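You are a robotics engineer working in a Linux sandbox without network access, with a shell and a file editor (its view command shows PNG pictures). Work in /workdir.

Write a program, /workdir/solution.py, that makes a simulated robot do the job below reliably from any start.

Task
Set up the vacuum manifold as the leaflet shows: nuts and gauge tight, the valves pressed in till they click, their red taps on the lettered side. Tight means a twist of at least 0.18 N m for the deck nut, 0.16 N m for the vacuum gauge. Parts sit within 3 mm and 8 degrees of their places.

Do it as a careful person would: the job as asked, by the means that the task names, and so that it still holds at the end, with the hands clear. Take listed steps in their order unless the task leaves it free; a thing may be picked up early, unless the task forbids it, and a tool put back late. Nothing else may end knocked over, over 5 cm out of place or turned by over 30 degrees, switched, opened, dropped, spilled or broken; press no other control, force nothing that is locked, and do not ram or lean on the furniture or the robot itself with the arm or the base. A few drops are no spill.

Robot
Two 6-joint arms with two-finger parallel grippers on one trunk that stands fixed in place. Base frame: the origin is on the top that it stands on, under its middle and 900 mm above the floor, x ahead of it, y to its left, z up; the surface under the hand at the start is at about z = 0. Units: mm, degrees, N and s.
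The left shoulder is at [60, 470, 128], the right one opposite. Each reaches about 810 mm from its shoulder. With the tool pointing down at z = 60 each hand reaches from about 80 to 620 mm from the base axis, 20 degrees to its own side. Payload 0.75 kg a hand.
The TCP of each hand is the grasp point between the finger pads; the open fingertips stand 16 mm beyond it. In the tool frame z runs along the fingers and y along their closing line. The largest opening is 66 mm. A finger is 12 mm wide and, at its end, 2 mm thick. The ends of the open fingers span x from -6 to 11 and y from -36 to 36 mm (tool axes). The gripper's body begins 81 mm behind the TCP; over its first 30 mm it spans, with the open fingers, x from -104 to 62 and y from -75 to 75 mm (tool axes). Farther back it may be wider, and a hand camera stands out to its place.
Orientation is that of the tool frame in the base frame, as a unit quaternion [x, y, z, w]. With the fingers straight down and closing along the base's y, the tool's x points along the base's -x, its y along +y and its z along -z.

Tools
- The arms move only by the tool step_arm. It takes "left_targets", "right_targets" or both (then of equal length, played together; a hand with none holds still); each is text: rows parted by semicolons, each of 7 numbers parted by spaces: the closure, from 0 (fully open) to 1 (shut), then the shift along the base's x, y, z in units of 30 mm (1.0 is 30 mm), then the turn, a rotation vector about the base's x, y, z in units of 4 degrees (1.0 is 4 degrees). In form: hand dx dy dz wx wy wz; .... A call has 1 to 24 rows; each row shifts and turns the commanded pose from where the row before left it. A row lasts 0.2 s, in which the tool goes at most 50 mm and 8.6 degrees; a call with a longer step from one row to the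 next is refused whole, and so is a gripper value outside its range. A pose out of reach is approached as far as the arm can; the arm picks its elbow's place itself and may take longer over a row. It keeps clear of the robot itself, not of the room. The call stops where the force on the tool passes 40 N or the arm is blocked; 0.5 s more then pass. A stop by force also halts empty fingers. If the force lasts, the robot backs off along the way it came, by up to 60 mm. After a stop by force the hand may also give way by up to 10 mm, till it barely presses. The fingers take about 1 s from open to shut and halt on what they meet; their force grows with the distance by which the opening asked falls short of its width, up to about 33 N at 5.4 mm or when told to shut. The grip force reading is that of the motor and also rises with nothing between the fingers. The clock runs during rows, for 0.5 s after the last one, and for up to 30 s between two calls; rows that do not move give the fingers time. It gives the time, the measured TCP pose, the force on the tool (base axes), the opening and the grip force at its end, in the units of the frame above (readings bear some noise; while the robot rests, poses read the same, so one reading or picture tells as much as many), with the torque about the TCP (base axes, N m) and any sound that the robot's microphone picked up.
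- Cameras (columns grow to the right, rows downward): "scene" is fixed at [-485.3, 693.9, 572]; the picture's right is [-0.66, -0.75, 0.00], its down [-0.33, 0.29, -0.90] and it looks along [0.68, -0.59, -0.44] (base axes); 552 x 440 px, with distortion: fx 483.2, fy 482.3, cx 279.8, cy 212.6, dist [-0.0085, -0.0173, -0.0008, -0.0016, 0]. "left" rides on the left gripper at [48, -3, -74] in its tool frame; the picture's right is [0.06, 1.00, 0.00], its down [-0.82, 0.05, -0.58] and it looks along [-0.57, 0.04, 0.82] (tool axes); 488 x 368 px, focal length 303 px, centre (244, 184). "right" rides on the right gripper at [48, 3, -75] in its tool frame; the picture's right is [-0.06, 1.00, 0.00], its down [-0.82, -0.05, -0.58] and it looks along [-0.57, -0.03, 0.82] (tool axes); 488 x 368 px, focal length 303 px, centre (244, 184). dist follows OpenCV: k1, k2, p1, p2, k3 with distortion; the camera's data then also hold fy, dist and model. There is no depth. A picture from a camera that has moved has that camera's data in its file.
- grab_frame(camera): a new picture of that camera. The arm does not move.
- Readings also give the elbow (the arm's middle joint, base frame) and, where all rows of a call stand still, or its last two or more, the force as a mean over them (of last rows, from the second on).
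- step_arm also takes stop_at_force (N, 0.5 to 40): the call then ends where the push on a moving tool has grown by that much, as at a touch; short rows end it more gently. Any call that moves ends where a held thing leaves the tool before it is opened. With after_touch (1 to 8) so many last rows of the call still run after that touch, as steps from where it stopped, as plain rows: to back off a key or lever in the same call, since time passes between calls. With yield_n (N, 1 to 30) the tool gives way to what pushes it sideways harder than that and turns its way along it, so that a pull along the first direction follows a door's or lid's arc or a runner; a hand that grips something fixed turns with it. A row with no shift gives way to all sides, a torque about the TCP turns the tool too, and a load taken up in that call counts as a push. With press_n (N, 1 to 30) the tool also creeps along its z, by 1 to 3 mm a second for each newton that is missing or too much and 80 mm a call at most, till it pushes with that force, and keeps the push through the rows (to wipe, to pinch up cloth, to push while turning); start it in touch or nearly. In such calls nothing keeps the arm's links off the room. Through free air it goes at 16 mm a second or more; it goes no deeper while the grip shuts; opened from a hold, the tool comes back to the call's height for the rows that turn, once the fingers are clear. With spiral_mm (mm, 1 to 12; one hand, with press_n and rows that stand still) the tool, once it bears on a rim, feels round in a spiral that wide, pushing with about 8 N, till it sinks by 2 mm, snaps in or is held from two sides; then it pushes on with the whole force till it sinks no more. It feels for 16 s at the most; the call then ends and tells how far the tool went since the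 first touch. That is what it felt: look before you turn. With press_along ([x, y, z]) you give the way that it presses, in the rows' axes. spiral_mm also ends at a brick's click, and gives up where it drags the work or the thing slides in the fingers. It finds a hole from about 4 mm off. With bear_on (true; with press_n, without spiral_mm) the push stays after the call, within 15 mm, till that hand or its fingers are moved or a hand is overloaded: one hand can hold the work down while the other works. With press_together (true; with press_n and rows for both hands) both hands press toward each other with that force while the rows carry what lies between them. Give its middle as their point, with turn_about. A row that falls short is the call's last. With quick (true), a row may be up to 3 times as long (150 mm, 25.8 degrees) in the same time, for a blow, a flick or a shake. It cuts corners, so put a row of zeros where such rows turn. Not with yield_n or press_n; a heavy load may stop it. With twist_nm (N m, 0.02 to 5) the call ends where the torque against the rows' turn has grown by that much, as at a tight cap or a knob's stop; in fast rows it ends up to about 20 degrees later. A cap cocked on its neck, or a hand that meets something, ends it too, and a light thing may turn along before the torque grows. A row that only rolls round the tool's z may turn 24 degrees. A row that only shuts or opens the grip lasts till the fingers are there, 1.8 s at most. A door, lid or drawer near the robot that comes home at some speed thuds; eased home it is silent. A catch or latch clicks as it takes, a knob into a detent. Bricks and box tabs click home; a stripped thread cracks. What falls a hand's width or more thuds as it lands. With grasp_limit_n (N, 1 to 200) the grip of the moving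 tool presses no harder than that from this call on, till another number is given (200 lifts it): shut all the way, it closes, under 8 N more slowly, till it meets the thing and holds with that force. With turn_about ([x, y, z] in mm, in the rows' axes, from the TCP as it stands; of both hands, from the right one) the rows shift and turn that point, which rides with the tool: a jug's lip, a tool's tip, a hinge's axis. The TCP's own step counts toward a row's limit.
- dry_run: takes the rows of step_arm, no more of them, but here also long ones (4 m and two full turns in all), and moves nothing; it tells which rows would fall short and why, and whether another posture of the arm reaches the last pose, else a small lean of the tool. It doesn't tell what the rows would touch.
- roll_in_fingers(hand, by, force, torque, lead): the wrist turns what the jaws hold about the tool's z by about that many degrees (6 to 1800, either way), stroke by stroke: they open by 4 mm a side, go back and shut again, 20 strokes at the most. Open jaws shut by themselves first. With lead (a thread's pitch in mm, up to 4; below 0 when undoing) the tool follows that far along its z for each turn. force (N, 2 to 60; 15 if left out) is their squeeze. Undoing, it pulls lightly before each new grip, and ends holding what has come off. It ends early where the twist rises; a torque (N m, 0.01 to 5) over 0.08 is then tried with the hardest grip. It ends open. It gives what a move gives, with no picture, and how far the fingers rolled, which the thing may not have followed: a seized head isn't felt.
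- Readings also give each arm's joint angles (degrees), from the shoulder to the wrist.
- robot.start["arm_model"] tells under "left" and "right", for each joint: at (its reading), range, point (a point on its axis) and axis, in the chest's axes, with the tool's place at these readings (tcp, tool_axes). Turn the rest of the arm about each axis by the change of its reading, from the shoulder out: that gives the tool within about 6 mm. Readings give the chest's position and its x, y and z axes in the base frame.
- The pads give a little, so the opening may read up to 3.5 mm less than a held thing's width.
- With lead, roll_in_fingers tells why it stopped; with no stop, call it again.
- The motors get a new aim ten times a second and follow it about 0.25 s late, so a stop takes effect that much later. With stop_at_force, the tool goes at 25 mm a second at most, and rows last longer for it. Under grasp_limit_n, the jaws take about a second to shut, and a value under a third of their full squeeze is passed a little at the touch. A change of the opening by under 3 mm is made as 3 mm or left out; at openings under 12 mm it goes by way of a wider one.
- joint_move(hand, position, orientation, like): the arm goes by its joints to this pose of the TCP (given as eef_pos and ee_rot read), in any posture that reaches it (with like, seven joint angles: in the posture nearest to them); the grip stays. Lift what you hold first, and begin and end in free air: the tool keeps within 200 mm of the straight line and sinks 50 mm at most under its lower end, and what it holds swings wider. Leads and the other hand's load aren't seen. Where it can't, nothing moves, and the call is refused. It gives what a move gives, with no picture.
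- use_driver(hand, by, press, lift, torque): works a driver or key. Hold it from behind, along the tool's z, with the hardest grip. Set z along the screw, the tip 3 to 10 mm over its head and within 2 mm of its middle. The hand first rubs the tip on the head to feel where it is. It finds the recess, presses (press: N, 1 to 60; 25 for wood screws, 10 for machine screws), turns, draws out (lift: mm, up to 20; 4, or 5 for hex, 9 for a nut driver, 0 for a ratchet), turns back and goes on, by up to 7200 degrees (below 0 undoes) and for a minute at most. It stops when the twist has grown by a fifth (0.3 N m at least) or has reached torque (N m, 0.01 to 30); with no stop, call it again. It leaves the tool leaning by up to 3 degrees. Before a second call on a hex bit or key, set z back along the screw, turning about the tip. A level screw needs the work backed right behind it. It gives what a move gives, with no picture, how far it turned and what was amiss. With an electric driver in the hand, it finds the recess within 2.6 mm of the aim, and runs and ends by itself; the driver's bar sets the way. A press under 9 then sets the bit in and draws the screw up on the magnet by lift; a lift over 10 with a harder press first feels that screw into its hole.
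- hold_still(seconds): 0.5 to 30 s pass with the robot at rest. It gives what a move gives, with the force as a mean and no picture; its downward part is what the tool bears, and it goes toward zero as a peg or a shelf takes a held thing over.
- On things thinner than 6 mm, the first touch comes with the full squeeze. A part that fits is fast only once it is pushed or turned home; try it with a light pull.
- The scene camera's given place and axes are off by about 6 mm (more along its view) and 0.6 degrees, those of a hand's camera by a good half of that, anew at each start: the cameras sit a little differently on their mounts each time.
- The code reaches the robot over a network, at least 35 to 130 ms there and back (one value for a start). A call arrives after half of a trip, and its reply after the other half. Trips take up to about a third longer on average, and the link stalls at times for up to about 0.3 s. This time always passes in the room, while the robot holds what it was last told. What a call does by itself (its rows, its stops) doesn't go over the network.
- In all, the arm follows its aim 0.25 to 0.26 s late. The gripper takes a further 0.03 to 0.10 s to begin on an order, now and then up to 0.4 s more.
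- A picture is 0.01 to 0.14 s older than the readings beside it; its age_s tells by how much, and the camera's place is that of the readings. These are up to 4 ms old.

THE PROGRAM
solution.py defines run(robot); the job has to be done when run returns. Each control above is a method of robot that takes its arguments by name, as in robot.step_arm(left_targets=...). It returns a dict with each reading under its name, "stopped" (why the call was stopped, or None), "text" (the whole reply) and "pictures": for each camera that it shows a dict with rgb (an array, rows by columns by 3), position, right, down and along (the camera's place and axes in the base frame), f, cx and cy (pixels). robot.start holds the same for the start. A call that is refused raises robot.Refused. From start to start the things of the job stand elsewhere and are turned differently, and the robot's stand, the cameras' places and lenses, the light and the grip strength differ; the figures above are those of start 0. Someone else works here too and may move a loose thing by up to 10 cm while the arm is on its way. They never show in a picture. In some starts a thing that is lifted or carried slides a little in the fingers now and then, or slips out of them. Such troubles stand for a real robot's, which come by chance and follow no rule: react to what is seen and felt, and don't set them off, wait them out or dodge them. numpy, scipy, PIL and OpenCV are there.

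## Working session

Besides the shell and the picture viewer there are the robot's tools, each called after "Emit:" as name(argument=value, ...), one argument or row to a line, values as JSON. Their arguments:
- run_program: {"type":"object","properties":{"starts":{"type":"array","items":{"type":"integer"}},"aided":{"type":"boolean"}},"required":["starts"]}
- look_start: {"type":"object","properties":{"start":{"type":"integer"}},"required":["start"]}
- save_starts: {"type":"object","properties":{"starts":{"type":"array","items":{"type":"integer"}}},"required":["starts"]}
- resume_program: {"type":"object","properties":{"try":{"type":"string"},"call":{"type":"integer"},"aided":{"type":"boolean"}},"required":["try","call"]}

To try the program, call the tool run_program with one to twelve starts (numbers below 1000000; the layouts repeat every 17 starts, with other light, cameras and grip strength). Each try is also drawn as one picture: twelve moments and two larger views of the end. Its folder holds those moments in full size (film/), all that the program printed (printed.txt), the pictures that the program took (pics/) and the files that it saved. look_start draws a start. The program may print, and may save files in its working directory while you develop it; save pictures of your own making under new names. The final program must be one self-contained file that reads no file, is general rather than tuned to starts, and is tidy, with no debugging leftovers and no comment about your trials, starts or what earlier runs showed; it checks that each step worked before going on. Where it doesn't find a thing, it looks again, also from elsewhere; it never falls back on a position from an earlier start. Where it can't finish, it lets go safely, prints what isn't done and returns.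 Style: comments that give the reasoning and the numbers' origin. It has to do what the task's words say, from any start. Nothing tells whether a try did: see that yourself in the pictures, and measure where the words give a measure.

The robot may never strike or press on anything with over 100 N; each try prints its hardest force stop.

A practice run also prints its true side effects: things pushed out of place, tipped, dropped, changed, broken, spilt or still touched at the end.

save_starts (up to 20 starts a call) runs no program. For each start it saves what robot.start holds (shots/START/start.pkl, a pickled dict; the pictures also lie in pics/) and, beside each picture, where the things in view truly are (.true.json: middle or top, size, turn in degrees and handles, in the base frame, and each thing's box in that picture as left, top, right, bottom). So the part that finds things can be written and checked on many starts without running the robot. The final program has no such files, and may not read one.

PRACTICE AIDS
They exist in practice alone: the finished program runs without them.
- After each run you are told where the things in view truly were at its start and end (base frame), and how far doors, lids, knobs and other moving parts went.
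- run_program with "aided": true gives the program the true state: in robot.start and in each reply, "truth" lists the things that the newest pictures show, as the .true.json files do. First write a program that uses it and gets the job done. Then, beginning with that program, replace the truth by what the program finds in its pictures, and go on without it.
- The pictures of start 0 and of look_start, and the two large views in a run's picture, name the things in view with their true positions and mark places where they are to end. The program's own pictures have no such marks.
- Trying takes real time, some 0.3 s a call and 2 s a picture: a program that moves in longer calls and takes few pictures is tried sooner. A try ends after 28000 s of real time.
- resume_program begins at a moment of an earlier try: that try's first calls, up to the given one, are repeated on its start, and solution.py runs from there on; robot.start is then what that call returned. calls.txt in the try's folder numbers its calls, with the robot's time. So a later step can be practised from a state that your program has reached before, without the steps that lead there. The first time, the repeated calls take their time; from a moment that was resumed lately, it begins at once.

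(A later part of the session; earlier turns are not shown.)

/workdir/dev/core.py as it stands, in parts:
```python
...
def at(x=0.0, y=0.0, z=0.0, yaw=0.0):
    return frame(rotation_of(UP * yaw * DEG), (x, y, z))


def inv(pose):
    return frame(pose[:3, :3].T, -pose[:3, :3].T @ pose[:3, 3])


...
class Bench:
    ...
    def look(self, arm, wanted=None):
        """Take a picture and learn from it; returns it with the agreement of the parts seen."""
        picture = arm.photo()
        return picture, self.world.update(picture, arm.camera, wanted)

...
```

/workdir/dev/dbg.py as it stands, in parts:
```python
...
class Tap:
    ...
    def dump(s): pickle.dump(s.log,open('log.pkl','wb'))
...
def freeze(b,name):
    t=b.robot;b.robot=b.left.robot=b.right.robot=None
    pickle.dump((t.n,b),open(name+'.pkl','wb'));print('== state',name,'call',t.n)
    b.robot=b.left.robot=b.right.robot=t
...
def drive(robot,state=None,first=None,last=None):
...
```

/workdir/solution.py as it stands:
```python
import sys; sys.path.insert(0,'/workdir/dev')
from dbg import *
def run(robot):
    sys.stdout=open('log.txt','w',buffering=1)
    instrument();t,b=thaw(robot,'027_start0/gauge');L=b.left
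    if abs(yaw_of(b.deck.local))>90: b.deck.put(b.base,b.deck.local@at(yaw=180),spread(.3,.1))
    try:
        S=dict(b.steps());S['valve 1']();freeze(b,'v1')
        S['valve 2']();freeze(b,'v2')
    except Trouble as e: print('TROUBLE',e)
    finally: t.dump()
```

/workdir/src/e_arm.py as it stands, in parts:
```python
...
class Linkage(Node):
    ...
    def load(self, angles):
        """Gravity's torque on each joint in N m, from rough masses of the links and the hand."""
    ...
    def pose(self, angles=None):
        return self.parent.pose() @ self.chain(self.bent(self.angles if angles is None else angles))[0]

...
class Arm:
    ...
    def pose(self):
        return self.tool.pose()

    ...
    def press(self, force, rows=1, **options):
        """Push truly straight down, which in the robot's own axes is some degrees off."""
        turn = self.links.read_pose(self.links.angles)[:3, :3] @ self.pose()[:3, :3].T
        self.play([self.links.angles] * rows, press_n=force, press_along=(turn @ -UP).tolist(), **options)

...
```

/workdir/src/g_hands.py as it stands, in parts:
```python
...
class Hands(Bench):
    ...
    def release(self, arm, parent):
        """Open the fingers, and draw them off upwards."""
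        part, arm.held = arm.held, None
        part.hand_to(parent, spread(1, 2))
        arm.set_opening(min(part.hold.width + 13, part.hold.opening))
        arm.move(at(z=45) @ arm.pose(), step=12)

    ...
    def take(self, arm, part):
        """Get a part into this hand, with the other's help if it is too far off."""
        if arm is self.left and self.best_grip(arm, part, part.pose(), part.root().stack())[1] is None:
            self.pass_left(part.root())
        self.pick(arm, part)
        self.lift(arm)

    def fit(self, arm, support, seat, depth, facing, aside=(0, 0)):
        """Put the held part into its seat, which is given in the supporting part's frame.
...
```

```bash
cd /workdir && cat src/g_hands.py src/h_job.py dev/dbg.py dev/build.py
```

```text
# ---------------------------------------------------------------------------- handling things

PADS = at(2.4, 0, 8)                          # the middle of the grip, in the tool frame
SHIFTED = spread((1, .4, 1), (1, 3, 1))       # between flat pads a part mainly rocks and slides


def heading(pose):
    """Where a tool's camera looks."""
    return wrap(yaw_of(pose) + 180)


class Hands(Bench):
    """Picking up, setting down and fitting."""

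    def check_hold(self, arm):
        """Look how the part sits in the fingers now."""
        part, picture = arm.held, arm.photo()
        for scale in (1, 3):
            part.loosen(SHIFTED * scale, inv(part.local) @ PADS)
            if self.world.match(picture, arm.camera, part.stack(), 4 * scale):
                return picture
        raise Trouble(f"the {part.name} does not show in the fingers")

    def pick(self, arm, part):
        hold = part.hold
        for _ in range(6):
            grip = self.best_grip(arm, part, part.pose(), part.stack() or [part])[1]
            if grip is None:
                raise Trouble(f"the {part.name} is out of the {arm.side} arm's reach")
            arm.travel(part.pose() @ grip @ at(15, 0, -80), self.safe_height(arm))
            arm.set_opening(hold.opening, grasp_limit_n=200)
            if not self.in_place(arm, part.root()):
                continue
            arm.move(at(z=20) @ part.pose() @ grip @ at(z=-12))
            if not self.in_place(arm, part.root()):
                continue
            arm.approach(at(z=9) @ part.pose() @ grip)
            if arm.glide(part.pose() @ grip, stop_at_force=12):
                arm.relax()
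            arm.set_opening(0)
            if abs(arm.opening - hold.width) < 3:
                part.hand_to(arm.tool, spread(.8, .5))
                arm.held = part
                return
            arm.set_opening(hold.opening)
            arm.move(at(z=50) @ arm.pose(), step=15)
        raise Trouble(f"cannot get hold of the {part.name}")

    def lift(self, arm, height=40):
        arm.move(at(z=height) @ arm.pose(), step=12)
        self.check_hold(arm)

    def release(self, arm, parent):
        """Open the fingers, and draw them off upwards."""
        part, arm.held = arm.held, None
        part.hand_to(parent, spread(1, 2))
        arm.set_opening(min(part.hold.width + 13, part.hold.opening))
        arm.move(at(z=45) @ arm.pose(), step=12)

    def lower(self, arm, place, force):
        """Sink until the held part bears on something; returns its height over this place.

        The joints' friction can pass for a touch, so it goes on as long as it gets any lower.
        """
        part, height = arm.held, np.inf
        for _ in range(4):
            below = at(z=-9) @ place @ inv(part.local)
            if height < np.inf:
                below = at(z=-9 - height) @ arm.pose()
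            arm.glide(below, stop_at_force=force)
            height, before = gap(place, part.pose())[2], height
            if height < 2.5 or height > before - 1:
                break
        return height

    def set_down(self, arm, spot):
        """Carry the held thing to a spot on the bench; just over the bench if that way is free."""
        thing = arm.held
        self.lift(arm, 10)
        above = at(z=10) @ spot @ inv(thing.local)
        way = gap(arm.pose(), above)
        points = np.vstack([hand_points(arm.opening), apply(thing.local, thing.shape.rows[::4, :3])])
        if min(self.clearance(apply(frame(None, share * way[:3]) @ arm.pose(), points), [])
               for share in np.linspace(0, 1, 12)) > 10 + np.linalg.norm(way[3:]) * 150:
            arm.move(above, step=15)
        else:
            arm.travel(above, self.safe_height(arm))
        self.check_hold(arm)
        self.lower(arm, spot, 6)
        self.release(arm, None)
        thing.put(None, at(*thing.pose()[:2, 3], 0, yaw_of(thing.pose())), ON_BENCH / 3)
        self.in_place(arm, thing)

    def pass_left(self, thing):
        """The right hand moves a thing to a free spot where the left hand can take from it."""
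        self.park(self.left)
        self.pick(self.right, thing)
        stack, offers = thing.stack(), []
        yaw = yaw_of(thing.pose())
        yaw -= wrap(yaw, 180) if thing.hold.yaws is not ROUND else 0
        for x in range(110, 400, 20):
            for y in range(-160, 50, 10):
                spot = at(x, y, 0, yaw)
                room = self.clearance(apply(spot, thing.shape.rows[::4, :3]), stack)
                far = max(np.hypot(*(arm.links.shoulder[:2] - (x, y))) for arm in (self.left, self.right))
                if room > 15:
                    offers.append((far - 2 * min(room, 35), x, y))
        for _, x, y in sorted(offers)[:60]:
            spot = at(x, y, 0, yaw)
            tool = spot @ inv(thing.local)
            if self.clearance(apply(tool, hand_points(thing.hold.opening)), stack) > 12 \
                    and self.right.posture_for(at(z=60) @ tool) is not None \
                    and all(self.best_grip(self.left, part, spot @ inv(thing.pose()) @ part.pose(), stack)[0] > 8
                            for part in (stack[1:] or stack)):
                self.set_down(self.right, spot)
                return self.park(self.right)
        raise Trouble(f"there is no free spot to pass the {thing.name} to the left hand")

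    def take(self, arm, part):
        """Get a part into this hand, with the other's help if it is too far off."""
        if arm is self.left and self.best_grip(arm, part, part.pose(), part.root().stack())[1] is None:
            self.pass_left(part.root())
        self.pick(arm, part)
        self.lift(arm)

    def fit(self, arm, support, seat, depth, facing, aside=(0, 0)):
        """Put the held part into its seat, which is given in the supporting part's frame.

        It enters by depth; facing is where the camera is to look, in the base's axes.
        The part is turned to suit that as far as its symmetry allows.
        """
        part = arm.held
        turn = yaw_of(self.base.pose()) + facing - heading(support.pose() @ seat @ inv(part.local))
        if part.hold.yaws is not ROUND:
            turn -= wrap(turn, 360 / len(part.hold.yaws))
        seat = seat @ at(yaw=turn)

        def place():
            """Upright, whatever the lean of the part below."""
            pose = support.pose() @ seat
            return at(*pose[:3, 3], yaw_of(pose))

        def tool(height, shift=(0, 0)):
            return frame(None, self.base.pose()[:3, :3] @ (*shift, height)) @ place() @ inv(part.local)

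        bias, sighted = np.zeros(3), False
        for attempt in range(12):
            if not sighted:
                arm.travel(tool(depth + 45, aside), self.safe_height(arm))
                self.check_hold(arm)
                if not self.in_place(arm, self.base):
                    continue
            arm.move(tool(depth + 20))
            sighted = self.base in self.world.update(self.check_hold(arm), arm.camera, self.base) or not sighted
            # The fits leave about a millimetre.  Each approach misses by chance, so take a good one.
            for _ in range(4):
                arm.approach(frame(None, bias) @ tool(depth + 1.5), part.local[:3, 3])
                if np.linalg.norm((gap(place(), part.pose())[:3] - bias)[:2]) < .75:
                    break
            height = self.lower(arm, frame(None, bias) @ place(), 6)
            if height < depth - 3:
                return
            bias = gap(part.pose(), place())[:3] * (1, 1, 0)
            bias *= .5 / np.linalg.norm(bias)
            arm.move(at(z=12) @ arm.pose(), step=6)
            self.base.loosen(NUDGED / 3)
        raise Trouble(f"the {part.name} does not go into its place")

    def seated(self, arm, part, seat):
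        """Look whether a part that was let go sits where it should."""
        part.put(part.parent, seat, spread((.7, .7, 3), (2, 2, 5)))
        self.base.loosen(NUDGED)
        shown, met = self.look(arm, self.base)[1].get(part, (1, 0))
        miss = gap(seat, part.local)
        return met > .35 * shown and np.linalg.norm(miss[:3]) < 2 and np.linalg.norm(miss[3:]) < 6 * DEG

    def screw(self, arm, part, seat, tips):
        """Run a nut or the gauge down its thread, stroke by stroke, and tighten it.

        Off the wrist's axis a gripped part would drag the base round, so each grip is aimed anew.
        """
        def grip():
            return pointing(*apply(self.base.pose() @ seat, UP * tips), heading(arm.pose())) @ at(-.5, 0, -17)

        def regrip(rolled, force):
            arm.set_opening(part.hold.width + 14)
            arm.roll(rolled - arm.rolled())
            part.loosen(spread((.05, .05, 1), .01))
            facing = heading(arm.pose())
            while not self.in_place(arm, self.base):
                arm.travel(pointing(*apply(self.base.pose() @ seat, UP * (tips + 50)), facing),
                           self.safe_height(arm))
            for _ in range(3):
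                if np.abs(gap(arm.pose() @ at(z=15), grip() @ at(z=15)) / spread((1.3, 1.3, 3.5), 1.5)).max() < 1:
                    break
                arm.approach(grip())
                arm.relax()
            arm.set_opening(0, grasp_limit_n=force)

        arm.held = None
        part.put(self.base, at(z=5.5) @ seat, spread((.1, .1, 2), .1))
        for _ in range(14):
            regrip(-160, 18)
            # A stroke takes it 0.9 mm down.  The last ones are slow, as a stop comes 0.25 s late.
            if arm.roll(160 - arm.rolled(), 23 if gap(seat, part.local)[2] > 2.3 else 7, twist_nm=.12):
                part.local = at(z=-.9) @ part.local
                continue
            regrip(-100, 200)
            if not arm.roll(57, 2.5, twist_nm=.25):
                arm.set_opening(part.hold.width + 14)
                return arm.move(at(z=45) @ arm.pose(), step=12)
        raise Trouble(f"the {part.name} does not get tight")


# ---------------------------------------------------------------------------- the job

class Job(Hands):
    """The leaflet's steps."""

    def survey(self):
        self.search(self.right, [self.trough, self.funnel_rack, self.gauge, *self.nuts], VIEWS["right"])
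        self.park(self.right)
        self.search(self.left, [self.base, self.deck, self.rack], VIEWS["left"])

    def lay(self, part, seat, depth, facing, aside):
        self.take(self.left, part)
        self.fit(self.left, self.base, seat, depth, facing, aside)
        self.release(self.left, self.base)
        if not self.seated(self.left, part, seat):
            raise Trouble(f"the {part.name} does not sit right")

    def fasten(self, arm, part, seat, depth, facing, aside, tips):
        self.park(self.other(arm))
        self.take(arm, part)
        self.fit(arm, self.base, at(z=5.5) @ seat, depth, facing, aside)
        self.screw(arm, part, seat, tips)
        if not self.seated(arm, part, seat):
            raise Trouble(f"the {part.name} does not sit right")

    def plug(self, part, support, seat, depth, facing):
        arm = self.left
        self.park(self.right)
        self.take(arm, part)
        self.fit(arm, support, seat, depth, facing)
        arm.press(28, 10)
        self.release(arm, support)
        if not self.seated(arm, part, seat):
            raise Trouble(f"the {part.name} does not sit right")

    def steps(self):
        deck_top = BODY_TOP + DECK_TOP
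        steps = [("survey", self.survey),
                 ("trough", lambda: self.lay(self.trough, at(BODY_X, 0, 14), 46, 90, (0, 0))),
                 ("deck", lambda: self.lay(self.deck, at(BODY_X, 0, BODY_TOP), 24, 0, (-40, 55)))]
        for nut, x in zip(self.nuts, STUDS):
            steps.append((nut.name, lambda nut=nut, x=x: self.fasten(
                self.left, nut, at(BODY_X + x, 0, deck_top), 6, 90, (0, -20), 6)))
        steps.append(("gauge", lambda: self.fasten(self.right, self.gauge, at(POST_X, 0, POST_TOP), 5.5, 180, (45, 0), 16)))
        ports = PORTS[::-1]
        for valve, x in zip(self.valves, ports):
            steps.append((valve.name, lambda valve=valve, x=x: self.plug(valve, self.deck, at(x, 0, 2), 10, 90)))
        for column, valve in zip(self.columns, self.valves):
            steps.append((column.name, lambda column=column, valve=valve: self.plug(column, valve, at(z=31), 10, 90)))
        for funnel, column in zip(self.funnels, self.columns):
            steps.append((funnel.name, lambda funnel=funnel, column=column: self.plug(funnel, column, at(z=23), 13, 0)))
        return steps
import core
from core import *
np.set_printoptions(precision=2,suppress=True,linewidth=200)
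def overlay(world,pic,cam,sc=2,parts=None):
    im=cv2.resize(np.clip(pic.rgb*1.2,0,255).astype(np.uint8)[:,:,::-1],None,fx=sc,fy=sc,interpolation=cv2.INTER_CUBIC)
    for part,(P,uv,n,k) in world.sightings(pic,cam,parts or world.parts()).items():
        off=pic.search(uv,n,k,3)[0]
        for p,o in zip(uv,np.abs(off).min(1)): cv2.circle(im,tuple(((p+.5)*sc*16-8).astype(int).tolist()),6*sc,(0,255,0) if o<.9 else (0,255,255) if o<2 else (0,0,255),-1,cv2.LINE_AA,4)
    return im[::-1,::-1].copy()
def ps(T): return '(%.1f %.1f %.1f yaw %.1f tilt %.1f)'%(*T[:3,3],yaw_of(T),tilt_of(T))
def cs(c): return ' '.join('%s:%d/%d'%(p.name,v[1],v[0]) for p,v in c.items())
def grid(ims,cols):
    ims=list(ims)
    while len(ims)%cols: ims.append(np.zeros_like(ims[0]))
    return np.vstack([np.hstack(ims[i:i+cols]) for i in range(0,len(ims),cols)])
import pickle,time,os,sys
class Tap:
    """robot wrapper: counts and logs calls"""
    def __init__(s,robot,n=0): s.r=robot;s.start=robot.start;s.Refused=robot.Refused;s.n=n;s.log=[('start',{},robot.start)];s.verbose=False
    def __getattr__(s,name):
        def call(**kw):
            r=getattr(s.r,name)(**kw);s.n+=1;s.log.append((name,kw,r));return r
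        return call
    def dump(s): pickle.dump(s.log,open('log.pkl','wb'))
class Replay:
    Refused=RuntimeError
    def __init__(s,f): s.log=pickle.load(open(f,'rb'));s.start=s.log[0][2];s.n=0
    def __getattr__(s,name):
        def call(**kw):
            s.n+=1;assert s.log[s.n][0]==name,(s.n,name,s.log[s.n][0]);return s.log[s.n][2]
        return call
def walk(b,rp):
    """yield (arm,picture) for each logged hand picture"""
    while rp.n+1<len(rp.log):
        name,kw,r=rp.log[rp.n+1]
        if name=='grab_frame' and kw['camera']!='scene':
            arm=getattr(b,kw['camera']);yield arm,arm.photo()
        else:
            rp.n+=1
            if 'left_eef_pos' in r: b.left.note(r);b.right.note(r)
def survey(b):
    for arm,views,want in((b.right,((250,-160,260,90),(250,-260,260,90),(250,-350,260,90)),[b.trough,b.funnel_rack,b.gauge,*b.nuts]),(b.left,((190,130,260,0),(250,330,230,-90),(260,380,220,0),(320,440,220,90)),[b.base,b.deck,b.rack])):
        for v in views:
            arm.travel(pointing(*v),220);pic,c=b.look(arm)
            for th in want:
                if not th.known: b.find(th,arm,pic)
def freeze(b,name):
    t=b.robot;b.robot=b.left.robot=b.right.robot=None
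    pickle.dump((t.n,b),open(name+'.pkl','wb'));print('== state',name,'call',t.n)
    b.robot=b.left.robot=b.right.robot=t
def thaw(robot,path):
    n,b=pickle.load(open('/workdir/runs/'+path+'.pkl','rb'));t=Tap(robot,n);b.robot=b.left.robot=b.right.robot=t
    for p in b.world.nodes:
        f=getattr(core,p.name.replace('manifold ','').replace('waste ','').split(' ')[0]+'_shape',None)
        if f and 'rack' not in p.name: p.shape=f()
    for a in (b.left,b.right):
        if not hasattr(a,'top'): a.top=a.links.angles
        if not hasattr(a,'commanded'): a.commanded=a.links.read_pose(a.links.angles)[:3,:3]
    return t,b
def see(b,arm,tag=''):
    pic,c=b.look(arm);cv2.imwrite(f'o{b.robot.n:03d}{tag}.png',overlay(b.world,pic,arm.camera));print(b.robot.n,tag,cs(c));return pic,c
def st(arm,T=None,tag=''):
    r=arm.reply;h=arm.side
    print(arm.robot.n,tag,'t%.0f'%r['time'],'err' if T is not None else 'at',gap(T,arm.pose())/spread(1,1) if T is not None else ps(arm.pose()),'F',np.array(r[h+'_wrist_force']),'w',r[h+'_gripper_width'],r[h+'_gripper_force'],r['stopped'] or '',r.get('sound') or '')
def extra(r): print('   >',' | '.join(l for l in r['text'].split('\n') if not l.startswith(('left_','right_','time','chest','truth'))))
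def _trace(s,miss,turn): print('      settle',miss,turn)

# ---- instrumentation for the whole job
def short(t): return (t or '').replace('the force on the tool','F').replace(' (left hand)','').replace(' (right hand)','').split(';')[0].replace('stopped in row','row').replace('changed by as much as was asked','')[:60]
def instrument(level=1):
    if getattr(core,'_instr',0): return
    core._instr=1
    def wrap_(cls,name,after=None,before=None):
        f=getattr(cls,name)
        def g(self,*a,**k):
            if before: before(self,*a,**k)
            r=f(self,*a,**k)
            if after: after(self,r,*a,**k)
            return r
        setattr(cls,name,g)
    def head(arm): return '%d t%.0f %s'%(arm.robot.n,arm.reply['time'],arm.side[0])
    def save(b,pic,arm,tag=''): cv2.imwrite(f'o{b.robot.n:04d}{tag}.jpg',overlay(b.world,pic,arm.camera))
    def a_look(b,r,arm,*a):
        save(b,r[0],arm);print(head(arm),'look',cs(r[1]).replace('manifold ','').replace('waste ','').replace('funnel ','f').replace('valve ','v').replace('column ','c').replace('nut ','n'))
    wrap_(core.Bench,'look',a_look)
    def a_find(b,r,th,arm,pic):
        if r: save(b,pic,arm,'f')
        print(head(arm),'find',th.name,ps(th.pose()) if r else 'NO')
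    wrap_(core.Bench,'find',a_find)
    def a_hold(b,pic,arm):
        p=arm.held;c=b.world.agreement(pic,arm.camera,[p]);save(b,pic,arm,'h')
        print(head(arm),'hold',cs(c),'in tool',p.local[:3,3],'tilt %.1f'%tilt_of(p.local),'w',arm.opening)
    wrap_(core.Hands,'check_hold',a_hold)
    def a_send(arm,r,steps,**o):
        q=arm.reply;snd=[l for l in q['text'].split('\n') if not l.startswith(('left_','right_','time','chest','truth','stopped','left joints','right joints'))]
        if q['stopped'] or any(k in o for k in('press_n','twist_nm','stop_at_force')) or q.get('sound'):
            print(head(arm),' '.join(f'{k[:6]}={v}' for k,v in o.items() if k!='press_along'),'tips',apply(arm.pose(),(0,0,17)),'F',np.array(q[arm.side+'_wrist_force']),'Tz',q[arm.side+'_wrist_torque'][2],'j6 %.0f'%arm.rolled(),'w',arm.opening,short(q['stopped']),' | '.join(snd)[:160])
    wrap_(core.Arm,'send',a_send)
    def a_lower(b,r,arm,place,force): print(head(arm),'lower -> height %.1f'%r,'miss',gap(place,arm.held.pose())[:2])
    wrap_(core.Hands,'lower',a_lower)
    def a_appr(arm,r,target,point=(0,0,15),**k): print(head(arm),'approach miss',gap(target@at(*point),arm.pose()@at(*point))/spread(1,1))
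    wrap_(core.Arm,'approach',a_appr)
    wrap_(core.Hands,'pick',lambda b,r,arm,p:print(head(arm),'PICKED',p.name,'w',arm.opening,'heading %.0f'%heading(arm.pose()),'lean %.0f'%tilt_of(arm.pose())))
    wrap_(core.Hands,'seated',lambda b,r,arm,p,seat:print(head(arm),'SEATED' if r else 'NOT SEATED',p.name,gap(seat,p.local)/spread(1,1),'base',ps(b.base.pose())))
    wrap_(core.Hands,'set_down',before=lambda b,arm,spot:print(head(arm),'set down at',ps(spot)))
def drive(robot,state=None,first=None,last=None):
    instrument()
    if state: t,b=thaw(robot,state)
    else: t=Tap(robot);b=Job(t)
    steps=b.steps();names=[n for n,_ in steps]
    try:
        for name,step in steps[names.index(first) if first else 0:names.index(last)+1 if last else None]:
            print('=====',name);step();freeze(b,name.replace(' ',''))
    except Trouble as e: print('TROUBLE',e)
    finally: t.dump();sys.stdout.flush()
    return t,b
def rel(b,part,other):
    J=World.relative(part,other);return np.sqrt(np.diag(J@b.world.cov@J.T))/spread(1,1)
import glob,sys
src=''.join(open(f).read() for f in sorted(glob.glob('/workdir/src/*.py')))
open('/workdir/dev/core.py','w').write(src.rstrip()+'\n')
if len(sys.argv)>1: open('/workdir/solution.py','w').write(src.rstrip()+'\n')
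```

```bash
cd /workdir && cat > solution.py <<'E'
import sys; sys.path.insert(0,'/workdir/dev')
from dbg import *
def run(robot):
    sys.stdout=open('log.txt','w',buffering=1)
    drive(robot,'028_start0/v2','valve 3','column 1')
E
python dev/build.py; ls start0 start0/pics shots shots/* | head -40; cat shots/0/pics/000_scene.true.json | head -c 6000
```

```text
shots:
0
1
10
11
12
13
14
15
16
2
3
4
5
6
7
8
9

shots/0:
pics
start.pkl

shots/1:
pics
start.pkl

shots/10:
pics
start.pkl

shots/11:
pics
start.pkl

shots/12:
pics
start.pkl

shots/13:
{"time_s": 0.0, "things": [{"name": "manifold base", "centre": [272.0, 159.0, 42.0], "size": [330.0, 100.0, 84.0], "yaw": -104.0, "tilt": 0, "foot_top_z": [0.0, 84.0], "box": [161, 222, 312, 290]}, {"name": "waste trough", "centre": [259.0, -90.0, 22.0], "size": [177.0, 45.0, 43.0], "yaw": 28.0, "tilt": 0, "foot_top_z": [0.0, 43.0], "box": [285, 208, 357, 241]}, {"name": "manifold deck", "centre": [290.0, 379.0, 6.0], "size": [240.0, 58.0, 12.0], "yaw": -1.0, "tilt": 0, "foot_top_z": [0.0, 12.0], "box": [104, 262, 184, 321]}, {"name": "spin column", "centre": [211.0, 528.0, 26.0], "size": [15.0, 15.0, 36.0], "yaw": -97.0, "tilt": 0, "foot_top_z": [8.0, 44.0], "box": [73, 326, 85, 344]}, {"name": "column funnel", "centre": [152.0, -205.0, 34.0], "size": [23.0, 23.0, 58.0], "yaw": -92.0, "tilt": 0, "foot_top_z": [5.0, 63.0], "box": [379, 208, 390, 228]}, {"name": "spin column", "centre": [255.0, 522.0, 26.0], "size": [15.0, 15.0, 36.0], "yaw": -97.0, "tilt": 0, "foot_top_z": [8.0, 44.0], "box": [67, 313, 78, 329]}, {"name": "column funnel", "centre": [197.0, -206.0, 34.0], "size": [23.0, 23.0, 58.0], "yaw": -92.0, "tilt": 0, "foot_top_z": [5.0, 63.0], "box": [366, 202, 376, 222]}, {"name": "spin column", "centre": [300.0, 517.0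, 26.0], "size": [15.0, 15.0, 36.0], "yaw": -97.0, "tilt": 0, "foot_top_z": [8.0, 44.0], "box": [61, 299, 72, 316]}, {"name": "column funnel", "centre": [242.0, -207.0, 34.0], "size": [23.0, 23.0, 58.0], "yaw": -92.0, "tilt": 0, "foot_top_z": [5.0, 63.0], "box": [352, 197, 362, 215]}, {"name": "spin column", "centre": [345.0, 512.0, 26.0], "size": [15.0, 15.0, 36.0], "yaw": -97.0, "tilt": 0, "foot_top_z": [8.0, 44.0], "box": [56, 287, 66, 303]}, {"name": "column funnel", "centre": [287.0, -209.0, 34.0], "size": [23.0, 23.0, 58.0], "yaw": -92.0, "tilt": 0, "foot_top_z": [5.0, 63.0], "box": [341, 192, 350, 209]}, {"name": "deck nut", "centre": [96.0, -242.0, 8.0], "size": [26.0, 26.0, 15.0], "yaw": -82.0, "tilt": 0, "foot_top_z": [0.0, 15.0], "box": [405, 229, 416, 239]}, {"name": "deck nut", "centre": [226.0, -322.0, 8.0], "size": [26.0, 26.0, 15.0], "yaw": -101.0, "tilt": 0, "foot_top_z": [0.0, 15.0], "box": [384, 203, 394, 212]}, {"name": "vacuum gauge", "centre": [342.0, -308.0, 18.0], "size": [44.0, 44.0, 35.0], "yaw": -58.0, "tilt": 0, "foot_top_z": [0.0, 35.0], "box": [346, 185, 362, 200]}, {"name": "luer valve", "centre": [202.0, 483.0, 29.0], "size": [18.0, 20.0, 41.0], "yaw": -97.0, "tilt": 0, "foot_top_z": [8.0, 49.0], "box": [101, 315, 114, 335]}, {"name": "luer valve", "centre": [247.0, 478.0, 29.0], "size": [18.0, 20.0, 41.0], "yaw": -97.0, "tilt": 0, "foot_top_z": [8.0, 49.0], "box": [93, 302, 104, 320]}]}
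```

Emit:
resume_program(
  try="028_start0",
  call=702,
)

```text
start 0: the program ran to its end; ended at 1239 s after 70 calls; force stops 1, the hardest at 40 N; side effects: vm deck is still touched; picture: runs/029_start0/film.png
truly, at the start (base frame, mm): manifold base middle [272.0, 159.0, 42.0], turned -104.0 degrees; waste trough middle [259.0, -90.0, 22.0], turned 28.0 degrees; manifold deck middle [290.0, 379.0, 6.0], turned -1.0 degrees; spin column middle [211.0, 528.0, 26.0], turned -97.0 degrees; column funnel middle [152.0, -205.0, 34.0], turned -92.0 degrees; spin column middle [255.0, 522.0, 26.0], turned -97.0 degrees; column funnel middle [197.0, -206.0, 34.0], turned -92.0 degrees; spin column middle [300.0, 517.0, 26.0], turned -97.0 degrees; column funnel middle [242.0, -207.0, 34.0], turned -92.0 degrees; spin column middle [345.0, 512.0, 26.0], turned -97.0 degrees; column funnel middle [287.0, -209.0, 34.0], turned -92.0 degrees; deck nut middle [96.0, -242.0, 8.0], turned -82.0 degrees; deck nut middle [226.0, -322.0, 8.0], turned -101.0 degrees; vacuum gauge middle [342.0, -308.0, 18.0], turned -58.0 degrees; luer valve middle [202.0, 483.0, 29.0], turned -97.0 degrees; luer valve middle [247.0, 478.0, 29.0], turned -97.0 degrees
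truly, at the end (base frame, mm): manifold base middle [258.0, 154.0, 42.0], turned -105.0 degrees; manifold deck middle [265.0, 182.0, 66.0], turned 75.0 degrees; spin column middle [210.0, 528.0, 26.0], turned -97.0 degrees; column funnel middle [152.0, -205.0, 34.0], turned -92.0 degrees; spin column middle [255.0, 522.0, 26.0], turned -97.0 degrees; column funnel middle [197.0, -206.0, 34.0], turned -92.0 degrees; spin column middle [299.0, 517.0, 26.0], turned -97.0 degrees; column funnel middle [242.0, -207.0, 34.0], turned -92.0 degrees; spin column middle [344.0, 512.0, 26.0], turned -97.0 degrees; column funnel middle [287.0, -209.0, 34.0], turned -92.0 degrees; deck nut middle [294.0, 284.0, 80.0], turned -163.0 degrees; deck nut middle [238.0, 81.0, 80.0], turned -46.0 degrees; vacuum gauge middle [221.0, 17.0, 68.0], turned -41.0 degrees; luer valve middle [247.0, 125.0, 83.0], turned -107.0 degrees; luer valve middle [257.0, 164.0, 83.0], turned -107.0 degrees; luer valve middle [268.0, 202.0, 83.0], turned -107.0 degrees
```

```bash
cd /workdir && cat runs/029_start0/log.txt
```

```text
===== valve 3
705 t1154 l look vrack:114/128 v3:105/113 v4:87/102 c2:97/98 c3:79/83 base:84/86
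707 t1156 l look vrack:99/102 v3:108/149 v4:106/136 c2:93/94 c3:100/108
712 t1162 l approach miss [0.06 0.23 0.31 0.1  0.04 0.07]
713 t1164 l stop_a=12 tips [305.78 470.48  32.65] F [0.8 2.  3.5] Tz -0.02 j6 6 w 32.2  
715 t1166 l PICKED valve 3 w 12.6 heading -7 lean 0
717 t1168 l hold valve 3:70/109 in tool [ 4.11  0.33 40.69] tilt 1.3 w 12.6
719 t1172 l hold valve 3:64/113 in tool [ 4.69  0.43 40.69] tilt 2.4 w 12.6
720 t1172 l look base:93/98 deck:472/491 n1:94/126 n2:21/48 v1:130/154 v2:120/144 v3:64/113
722 t1174 l hold valve 3:61/110 in tool [ 4.47  0.45 40.71] tilt 2.3 w 12.6
727 t1180 l approach miss [ 0.24 -0.79  0.06 -0.31 -0.22 -0.21]
732 t1186 l approach miss [ 0.16 -0.19  0.83 -0.26 -0.28  0.25]
733 t1188 l stop_a=6 tips [279.92 199.8   96.1 ] F [-0.8  3.4 -0.9] Tz -0.04 j6 -37 w 12.6 row 5: F  
734 t1190 l stop_a=6 tips [279.03 199.94  94.43] F [-2.2  3.2 -1.5] Tz -0.05 j6 -36 w 12.6 row 5: F  
735 t1191 l stop_a=6 tips [278.86 199.62  93.55] F [-1.   2.8 -4. ] Tz 0.0 j6 -37 w 12.6 row 4: F  
735 t1191 l lower -> height 7.5 miss [-0.94 -0.34]
738 t1194 l hold valve 3:66/110 in tool [ 4.77  0.31 40.73] tilt 2.8 w 12.6
743 t1201 l approach miss [-0.12 -0.27 -1.43 -0.08 -0.02  0.26]
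744 t1202 l stop_a=6 tips [278.89 200.33  93.53] F [-0.8  1.5 -4.1] Tz 0.02 j6 -37 w 12.6 row 4: F  
745 t1204 l stop_a=6 tips [278.68 200.45  93.4 ] F [-0.4  1.  -4.6] Tz 0.0 j6 -37 w 12.6 row 4: F  
745 t1204 l lower -> height 7.1 miss [-1.64  0.83]
748 t1207 l hold valve 3:69/110 in tool [ 4.2   0.07 41.21] tilt 2.1 w 12.6
753 t1214 l approach miss [-0.88  0.16  0.81  0.03 -0.15 -0.22]
758 t1219 l approach miss [ 0.08  0.48  1.42 -0.05 -0.18  0.25]
759 t1221 l stop_a=6 tips [278.7  199.28  96.43] F [-1.1  2.6 -0.5] Tz 0.01 j6 -38 w 12.6 row 5: F  
760 t1222 l stop_a=6 tips [278.26 199.33  96.37] F [-3.5  2.7 -1.6] Tz -0.03 j6 -37 w 12.6 row 4: F  
760 t1222 l lower -> height 9.6 miss [-1.66 -0.23]
763 t1225 l hold valve 3:67/111 in tool [ 4.54  0.16 41.37] tilt 3.0 w 12.6
768 t1232 l approach miss [-0.51  0.32  0.31 -0.01 -0.05  0.18]
769 t1234 l stop_a=6 tips [278.54 200.13  92.89] F [-1.2  2.3 -6.5] Tz -0.05 j6 -38 w 12.6 row 5: F  
770 t1235 l stop_a=6 tips [278.43 200.14  92.68] F [ 0.4  0.5 -5.1] Tz -0.01 j6 -38 w 12.6 row 5: F  
770 t1235 l lower -> height 5.7 miss [-1.72 -0.04]
771 t1238 l press_=28 tips [282.41 199.07  80.24] F [-5.   5.9 28.9] Tz 0.1 j6 -38 w 12.2  heard: snap
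TROUBLE the left arm: stopped in row 1 (left hand): the force on the tool passed its limit at 40 N (the readings are from after the stop); the commanded pose is now the measured one
```

View /workdir/runs/029_start0/film.png

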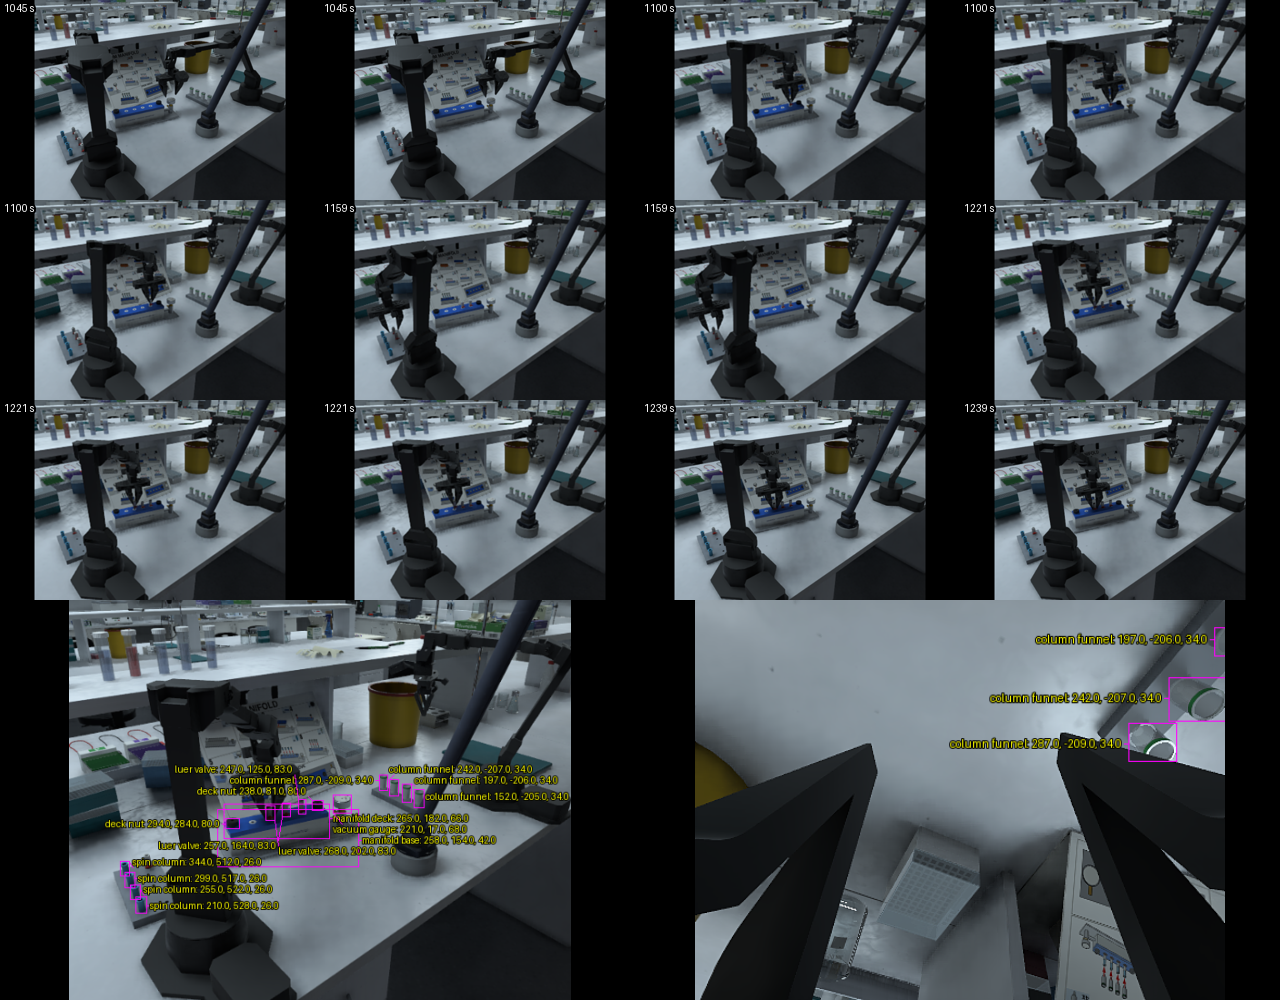

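```bash
cd /workdir && cat > dev/show.py <<'E'
import pickle,sys,numpy as np
log=pickle.load(open('/workdir/runs/'+sys.argv[1]+'/log.pkl','rb'));side=sys.argv[4] if len(sys.argv)>4 else 'left'
for i in range(int(sys.argv[2]),min(int(sys.argv[3])+1,len(log))):
    n,kw,r=log[i]
    rows=kw.get(side+'_targets')
    s=''
    if rows:
        R=np.array([[float(v) for v in x.split()] for x in rows.split(';')]);s='%d rows c%.2f d %s w %s'%(len(R),R[0,0],(R[:,1:4].sum(0)*30).round(1),(R[:,4:].sum(0)*4).round(1))
    print(i,n,s,{k:v for k,v in kw.items() if 'targets' not in k and k!='press_along'},'->','t',r.get('time'),r.get(side+'_eef_pos'),r.get(side+'_wrist_force'),r.get(side+'_gripper_width'),(r.get('stopped') or '')[:50],[l for l in r['text'].split('\n') if 'heard' in l or 'press' in l])
E
python dev/show.py 029_start0 66 72; grep -n press runs/028_start0/log.txt;  python dev/show.py 028_start0 40 47; python dev/show.py 028_start0 72 78
```

```text
66 step_arm 2 rows c1.00 d [-0.2  0.1 -3.3] w [ 0.3  0.2 -0.1] {} -> t 1232.1 [279.4, 207.5, 113.4] [0.2, 0.8, 3.3] 12.6  []
67 step_arm 9 rows c1.00 d [  0.3  -0.4 -20.8] w [-0.   0.1 -0.3] {'stop_at_force': 6} -> t 1233.7 [278.4, 207.1, 107.5] [-1.2, 2.3, -6.5] 12.6 stopped in row 5 (left hand): the force on the too []
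68 step_arm 6 rows c1.00 d [ -0.2  -0.  -14.9] w [-0.   0.  -0.1] {'stop_at_force': 6} -> t 1235.3 [278.3, 207.1, 107.3] [0.4, 0.5, -5.1] 12.6 stopped in row 5 (left hand): the force on the too []
69 step_arm 10 rows c1.00 d [0. 0. 0.] w [0. 0. 0.] {'press_n': 28} -> t 1237.9 [281.5, 206.3, 94.6] [-5.0, 5.9, 28.9] 12.2  ['heard: snap']
70 step_arm 1 rows c0.61 d [0. 0. 0.] w [0. 0. 0.] {} -> t 1238.9 [280.3, 205.3, 87.9] [0.0, -0.7, -0.4] 18.6 stopped in row 1 (left hand): the force on the too []
17:668 t1104 l press_=28 tips [258.2  122.54  81.78] F [-4.3  7.8 27.8] Tz 0.04 j6 -46 w 12.6  heard: snap
34:699 t1146 l press_=28 tips [271.33 160.26  80.01] F [-4.8  6.3 27.1] Tz 0.03 j6 -40 w 12.4  heard: snap
40 step_arm 3 rows c1.00 d [-2.5 -0.3 -6.7] w [ 0.1  0.1 -0.1] {} -> t 1097.3 [261.0, 130.4, 120.4] [1.5, -2.0, 4.0] 12.6  []
41 step_arm 3 rows c1.00 d [-2.7 -0.4 -5.7] w [ 0.3  0.1 -0.1] {} -> t 1098.5 [258.0, 130.3, 115.5] [0.0, -0.8, 2.9] 12.6  []
42 step_arm 9 rows c1.00 d [ -0.5  -0.4 -22.3] w [ 0.4  0.1 -0.1] {'stop_at_force': 6} -> t 1100.3 [256.4, 131.1, 108.6] [-2.5, 6.7, -4.0] 12.6 stopped in row 6 (left hand): the force on the too []
43 step_arm 7 rows c1.00 d [ -0.2   0.  -15.4] w [-0.   0.  -0.1] {'stop_at_force': 6} -> t 1101.9 [256.3, 131.2, 108.7] [0.6, 0.7, -0.1] 12.6 stopped in row 5 (left hand): the force on the too []
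44 step_arm 10 rows c1.00 d [0. 0. 0.] w [0. 0. 0.] {'press_n': 28} -> t 1104.5 [259.1, 129.7, 96.3] [-4.3, 7.8, 27.8] 12.6  ['heard: snap']
45 step_arm 1 rows c0.61 d [0. 0. 0.] w [0. 0. 0.] {} -> t 1105.5 [257.7, 127.6, 87.8] [-0.8, -1.9, 18.7] 25.0  []
46 step_arm 6 rows c0.61 d [ 0.5 -0.  45. ] w [ 0.1 -0.1  0.4] {} -> t 1107.4 [255.7, 133.3, 114.2] [0.0, -0.2, -1.2] 25.6  []
47 grab_frame  {'camera': 'left'} -> t None None None None  []
72 step_arm 2 rows c1.00 d [-0.7  0.4 -3. ] w [0.2 0.2 0. ] {} -> t 1140.1 [270.7, 168.4, 112.9] [-0.3, 0.9, 1.5] 12.6  []
73 step_arm 9 rows c1.00 d [  0.2  -0.4 -21.2] w [-0.   0.2 -0.1] {'stop_at_force': 6} -> t 1141.7 [269.6, 168.9, 107.5] [-1.5, 2.3, -7.1] 12.6 stopped in row 5 (left hand): the force on the too []
74 step_arm 7 rows c1.00 d [ -0.2  -0.  -15.8] w [-0.   0.  -0.1] {'stop_at_force': 6} -> t 1143.3 [269.5, 168.9, 107.2] [-3.8, 4.5, -6.9] 12.6 stopped in row 5 (left hand): the force on the too []
75 step_arm 10 rows c1.00 d [0. 0. 0.] w [0. 0. 0.] {'press_n': 28} -> t 1146.0 [271.8, 167.6, 94.6] [-4.8, 6.3, 27.1] 12.4  ['heard: snap']
76 step_arm 1 rows c0.61 d [0. 0. 0.] w [0. 0. 0.] {} -> t 1147.0 [270.7, 165.1, 87.4] [-3.2, -0.8, 16.4] 25.6  []
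77 step_arm 6 rows c0.61 d [ 0.5 -0.  44.9] w [ 0.1 -0.1  0.4] {} -> t 1148.8 [270.6, 171.7, 114.0] [0.9, 1.0, -1.1] 26.2  []
78 grab_frame  {'camera': 'left'} -> t None None None None  []
```

```bash
cd /workdir && ls pics | head -30; ls runs/003_start0 runs/003_start0/pics | head -40; ls dev/*.png
```

```text
runs/003_start0:
calls.txt
film
film.png
log.pkl
pics
printed.txt
solution.py

runs/003_start0/pics:
000_left.json
000_left.png
000_right.json
000_right.png
000_scene.json
000_scene.png
003_left.json
003_left.png
008_left.json
008_left.png
010_left.json
010_left.png
012_left.json
012_left.png
015_left.json
015_left.png
019_right.json
019_right.png
021_right.json
021_right.png
023_right.json
023_right.png
026_right.json
026_right.png
028_left.json
028_left.png
030_left.json
030_left.png
031_scene.json
031_scene.png
dev/m.png
dev/m0.png
dev/m1.png
dev/m2.png
dev/o_003_left.png
dev/o_006_left.png
dev/o_008_left.png
dev/o_010_left.png
dev/o_013_left.png
dev/o_015_left.png
dev/o_017_left.png
dev/o_021_left.png
dev/o_026_left.png
dev/o_029_left.png
dev/o_031_left.png
dev/o_034_left.png
dev/o_036_left.png
dev/o_040_left.png
dev/o_042_left.png
dev/o_046_right.png
dev/o_049_right.png
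dev/o_051_right.png
dev/o_053_right.png
```

```bash
cd /workdir && python - <<'E'
import cv2,glob,numpy as np
fs=sorted(glob.glob('runs/003_start0/pics/0*_left.png')+glob.glob('runs/003_start0/pics/0*_right.png'))
ims=[]
for f in fs:
    im=cv2.imread(f)[::-1,::-1].copy();cv2.putText(im,f.split('/')[-1],(5,20),0,.7,(0,0,255),2);ims.append(cv2.resize(im,None,fx=.65,fy=.65))
while len(ims)%4: ims.append(ims[0]*0)
cv2.imwrite('dev/m.png',np.vstack([np.hstack(ims[i:i+4]) for i in range(0,len(ims),4)]))
E
```

```text
(no output)
```

View /workdir/dev/m.png

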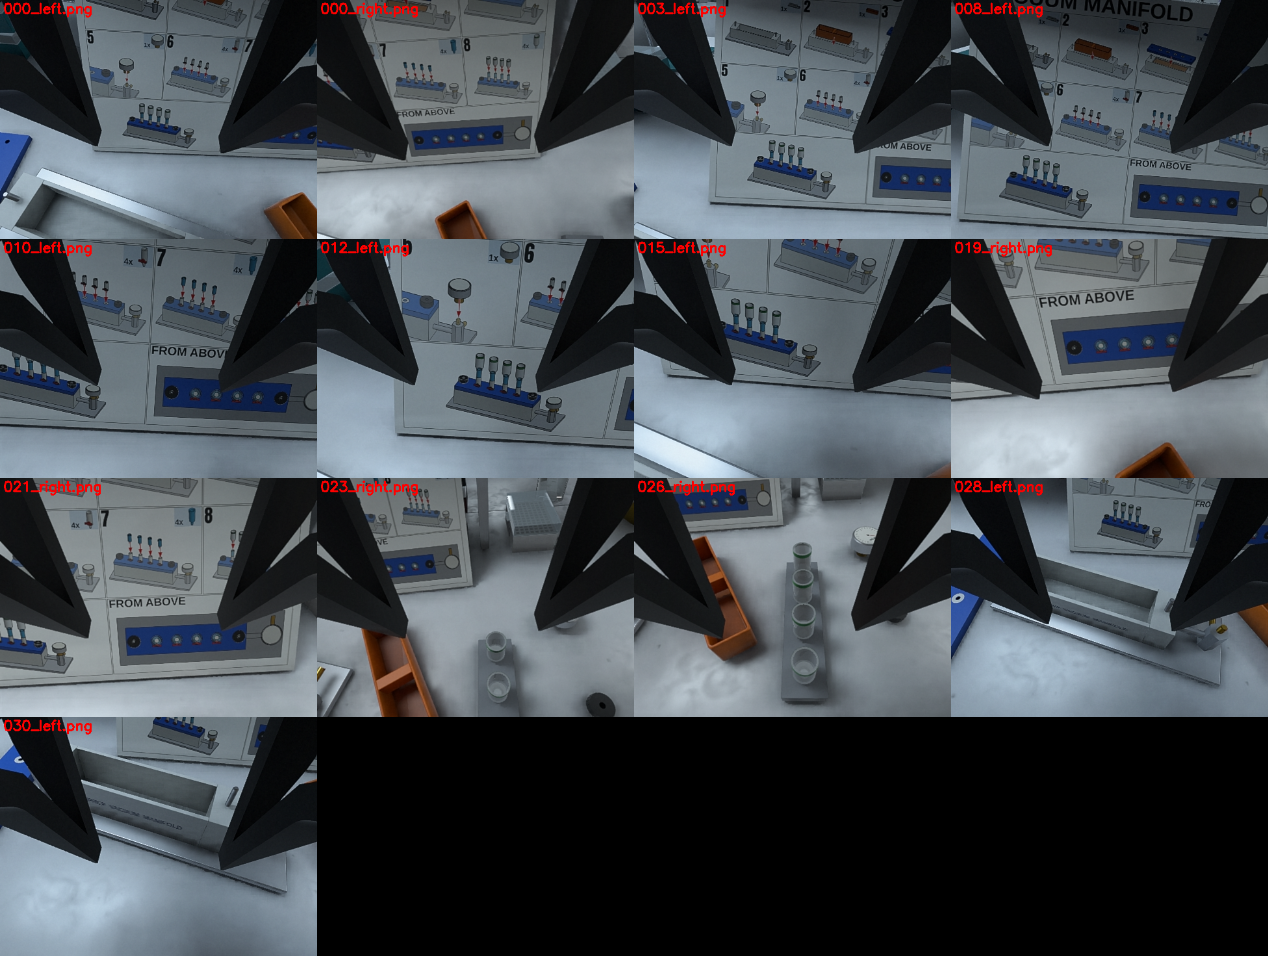

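```bash
cd /workdir && python - <<'E'
import re
p='src/g_hands.py';s=open(p).read()
s=s.replace("if height < depth - 3:\n                return","if height < depth - 2:\n                return")
open(p,'w').write(s)
p='src/h_job.py';s=open(p).read()
s=s.replace("        arm.press(28, 10)\n","        arm.press(28, 10)\n        arm.press(2, 6)\n")
open(p,'w').write(s)
E
python dev/build.py; cat > solution.py <<'E'
import sys; sys.path.insert(0,'/workdir/dev')
from dbg import *
def run(robot):
    sys.stdout=open('log.txt','w',buffering=1)
    t,b=drive(robot,'028_start0/v2','valve 3','valve 4')
    L=b.left
    try:
        c=b.columns[0];v=b.valves[0]
        b.take(L,c);freeze(b,'c1held')
        b.fit(L,v,at(z=31),10,90)
        for f in (4,10):
            L.press(f,8);L.press(1,6);print('height over valve',(inv(v.pose())@c.pose())[:3,3])
            b.look(L,b.base);print('height over valve',(inv(v.pose())@c.pose())[:3,3])
        b.release(L,v);b.look(L,b.base)
        print(c.local[:3,3])
    except Trouble as e: print('TROUBLE',e)
    finally: t.dump()
E
```

```text
(no output)
```

Emit:
resume_program(
  try="028_start0",
  call=702,
)

```text
start 0: the program ran to its end; ended at 1286 s after 104 calls; force stops 0; side effects: none; picture: runs/030_start0/film.png
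truly, at the start (base frame, mm): manifold base middle [272.0, 159.0, 42.0], turned -104.0 degrees; waste trough middle [259.0, -90.0, 22.0], turned 28.0 degrees; manifold deck middle [290.0, 379.0, 6.0], turned -1.0 degrees; spin column middle [211.0, 528.0, 26.0], turned -97.0 degrees; column funnel middle [152.0, -205.0, 34.0], turned -92.0 degrees; spin column middle [255.0, 522.0, 26.0], turned -97.0 degrees; column funnel middle [197.0, -206.0, 34.0], turned -92.0 degrees; spin column middle [300.0, 517.0, 26.0], turned -97.0 degrees; column funnel middle [242.0, -207.0, 34.0], turned -92.0 degrees; spin column middle [345.0, 512.0, 26.0], turned -97.0 degrees; column funnel middle [287.0, -209.0, 34.0], turned -92.0 degrees; deck nut middle [96.0, -242.0, 8.0], turned -82.0 degrees; deck nut middle [226.0, -322.0, 8.0], turned -101.0 degrees; vacuum gauge middle [342.0, -308.0, 18.0], turned -58.0 degrees; luer valve middle [202.0, 483.0, 29.0], turned -97.0 degrees; luer valve middle [247.0, 478.0, 29.0], turned -97.0 degrees
truly, at the end (base frame, mm): manifold base middle [258.0, 154.0, 42.0], turned -105.0 degrees; manifold deck middle [265.0, 182.0, 66.0], turned 75.0 degrees; spin column middle [249.0, 124.0, 111.0], turned -134.0 degrees; column funnel middle [152.0, -205.0, 34.0], turned -92.0 degrees; spin column middle [255.0, 522.0, 26.0], turned -97.0 degrees; column funnel middle [197.0, -206.0, 34.0], turned -92.0 degrees; spin column middle [299.0, 517.0, 26.0], turned -97.0 degrees; column funnel middle [242.0, -207.0, 34.0], turned -92.0 degrees; spin column middle [344.0, 512.0, 26.0], turned -97.0 degrees; column funnel middle [287.0, -209.0, 34.0], turned -92.0 degrees; deck nut middle [294.0, 284.0, 80.0], turned -163.0 degrees; deck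 nut middle [238.0, 81.0, 80.0], turned -46.0 degrees; vacuum gauge middle [221.0, 17.0, 68.0], turned -41.0 degrees; luer valve middle [247.0, 125.0, 82.0], turned -107.0 degrees; luer valve middle [257.0, 164.0, 83.0], turned -107.0 degrees; luer valve middle [268.0, 202.0, 83.0], turned -108.0 degrees
```

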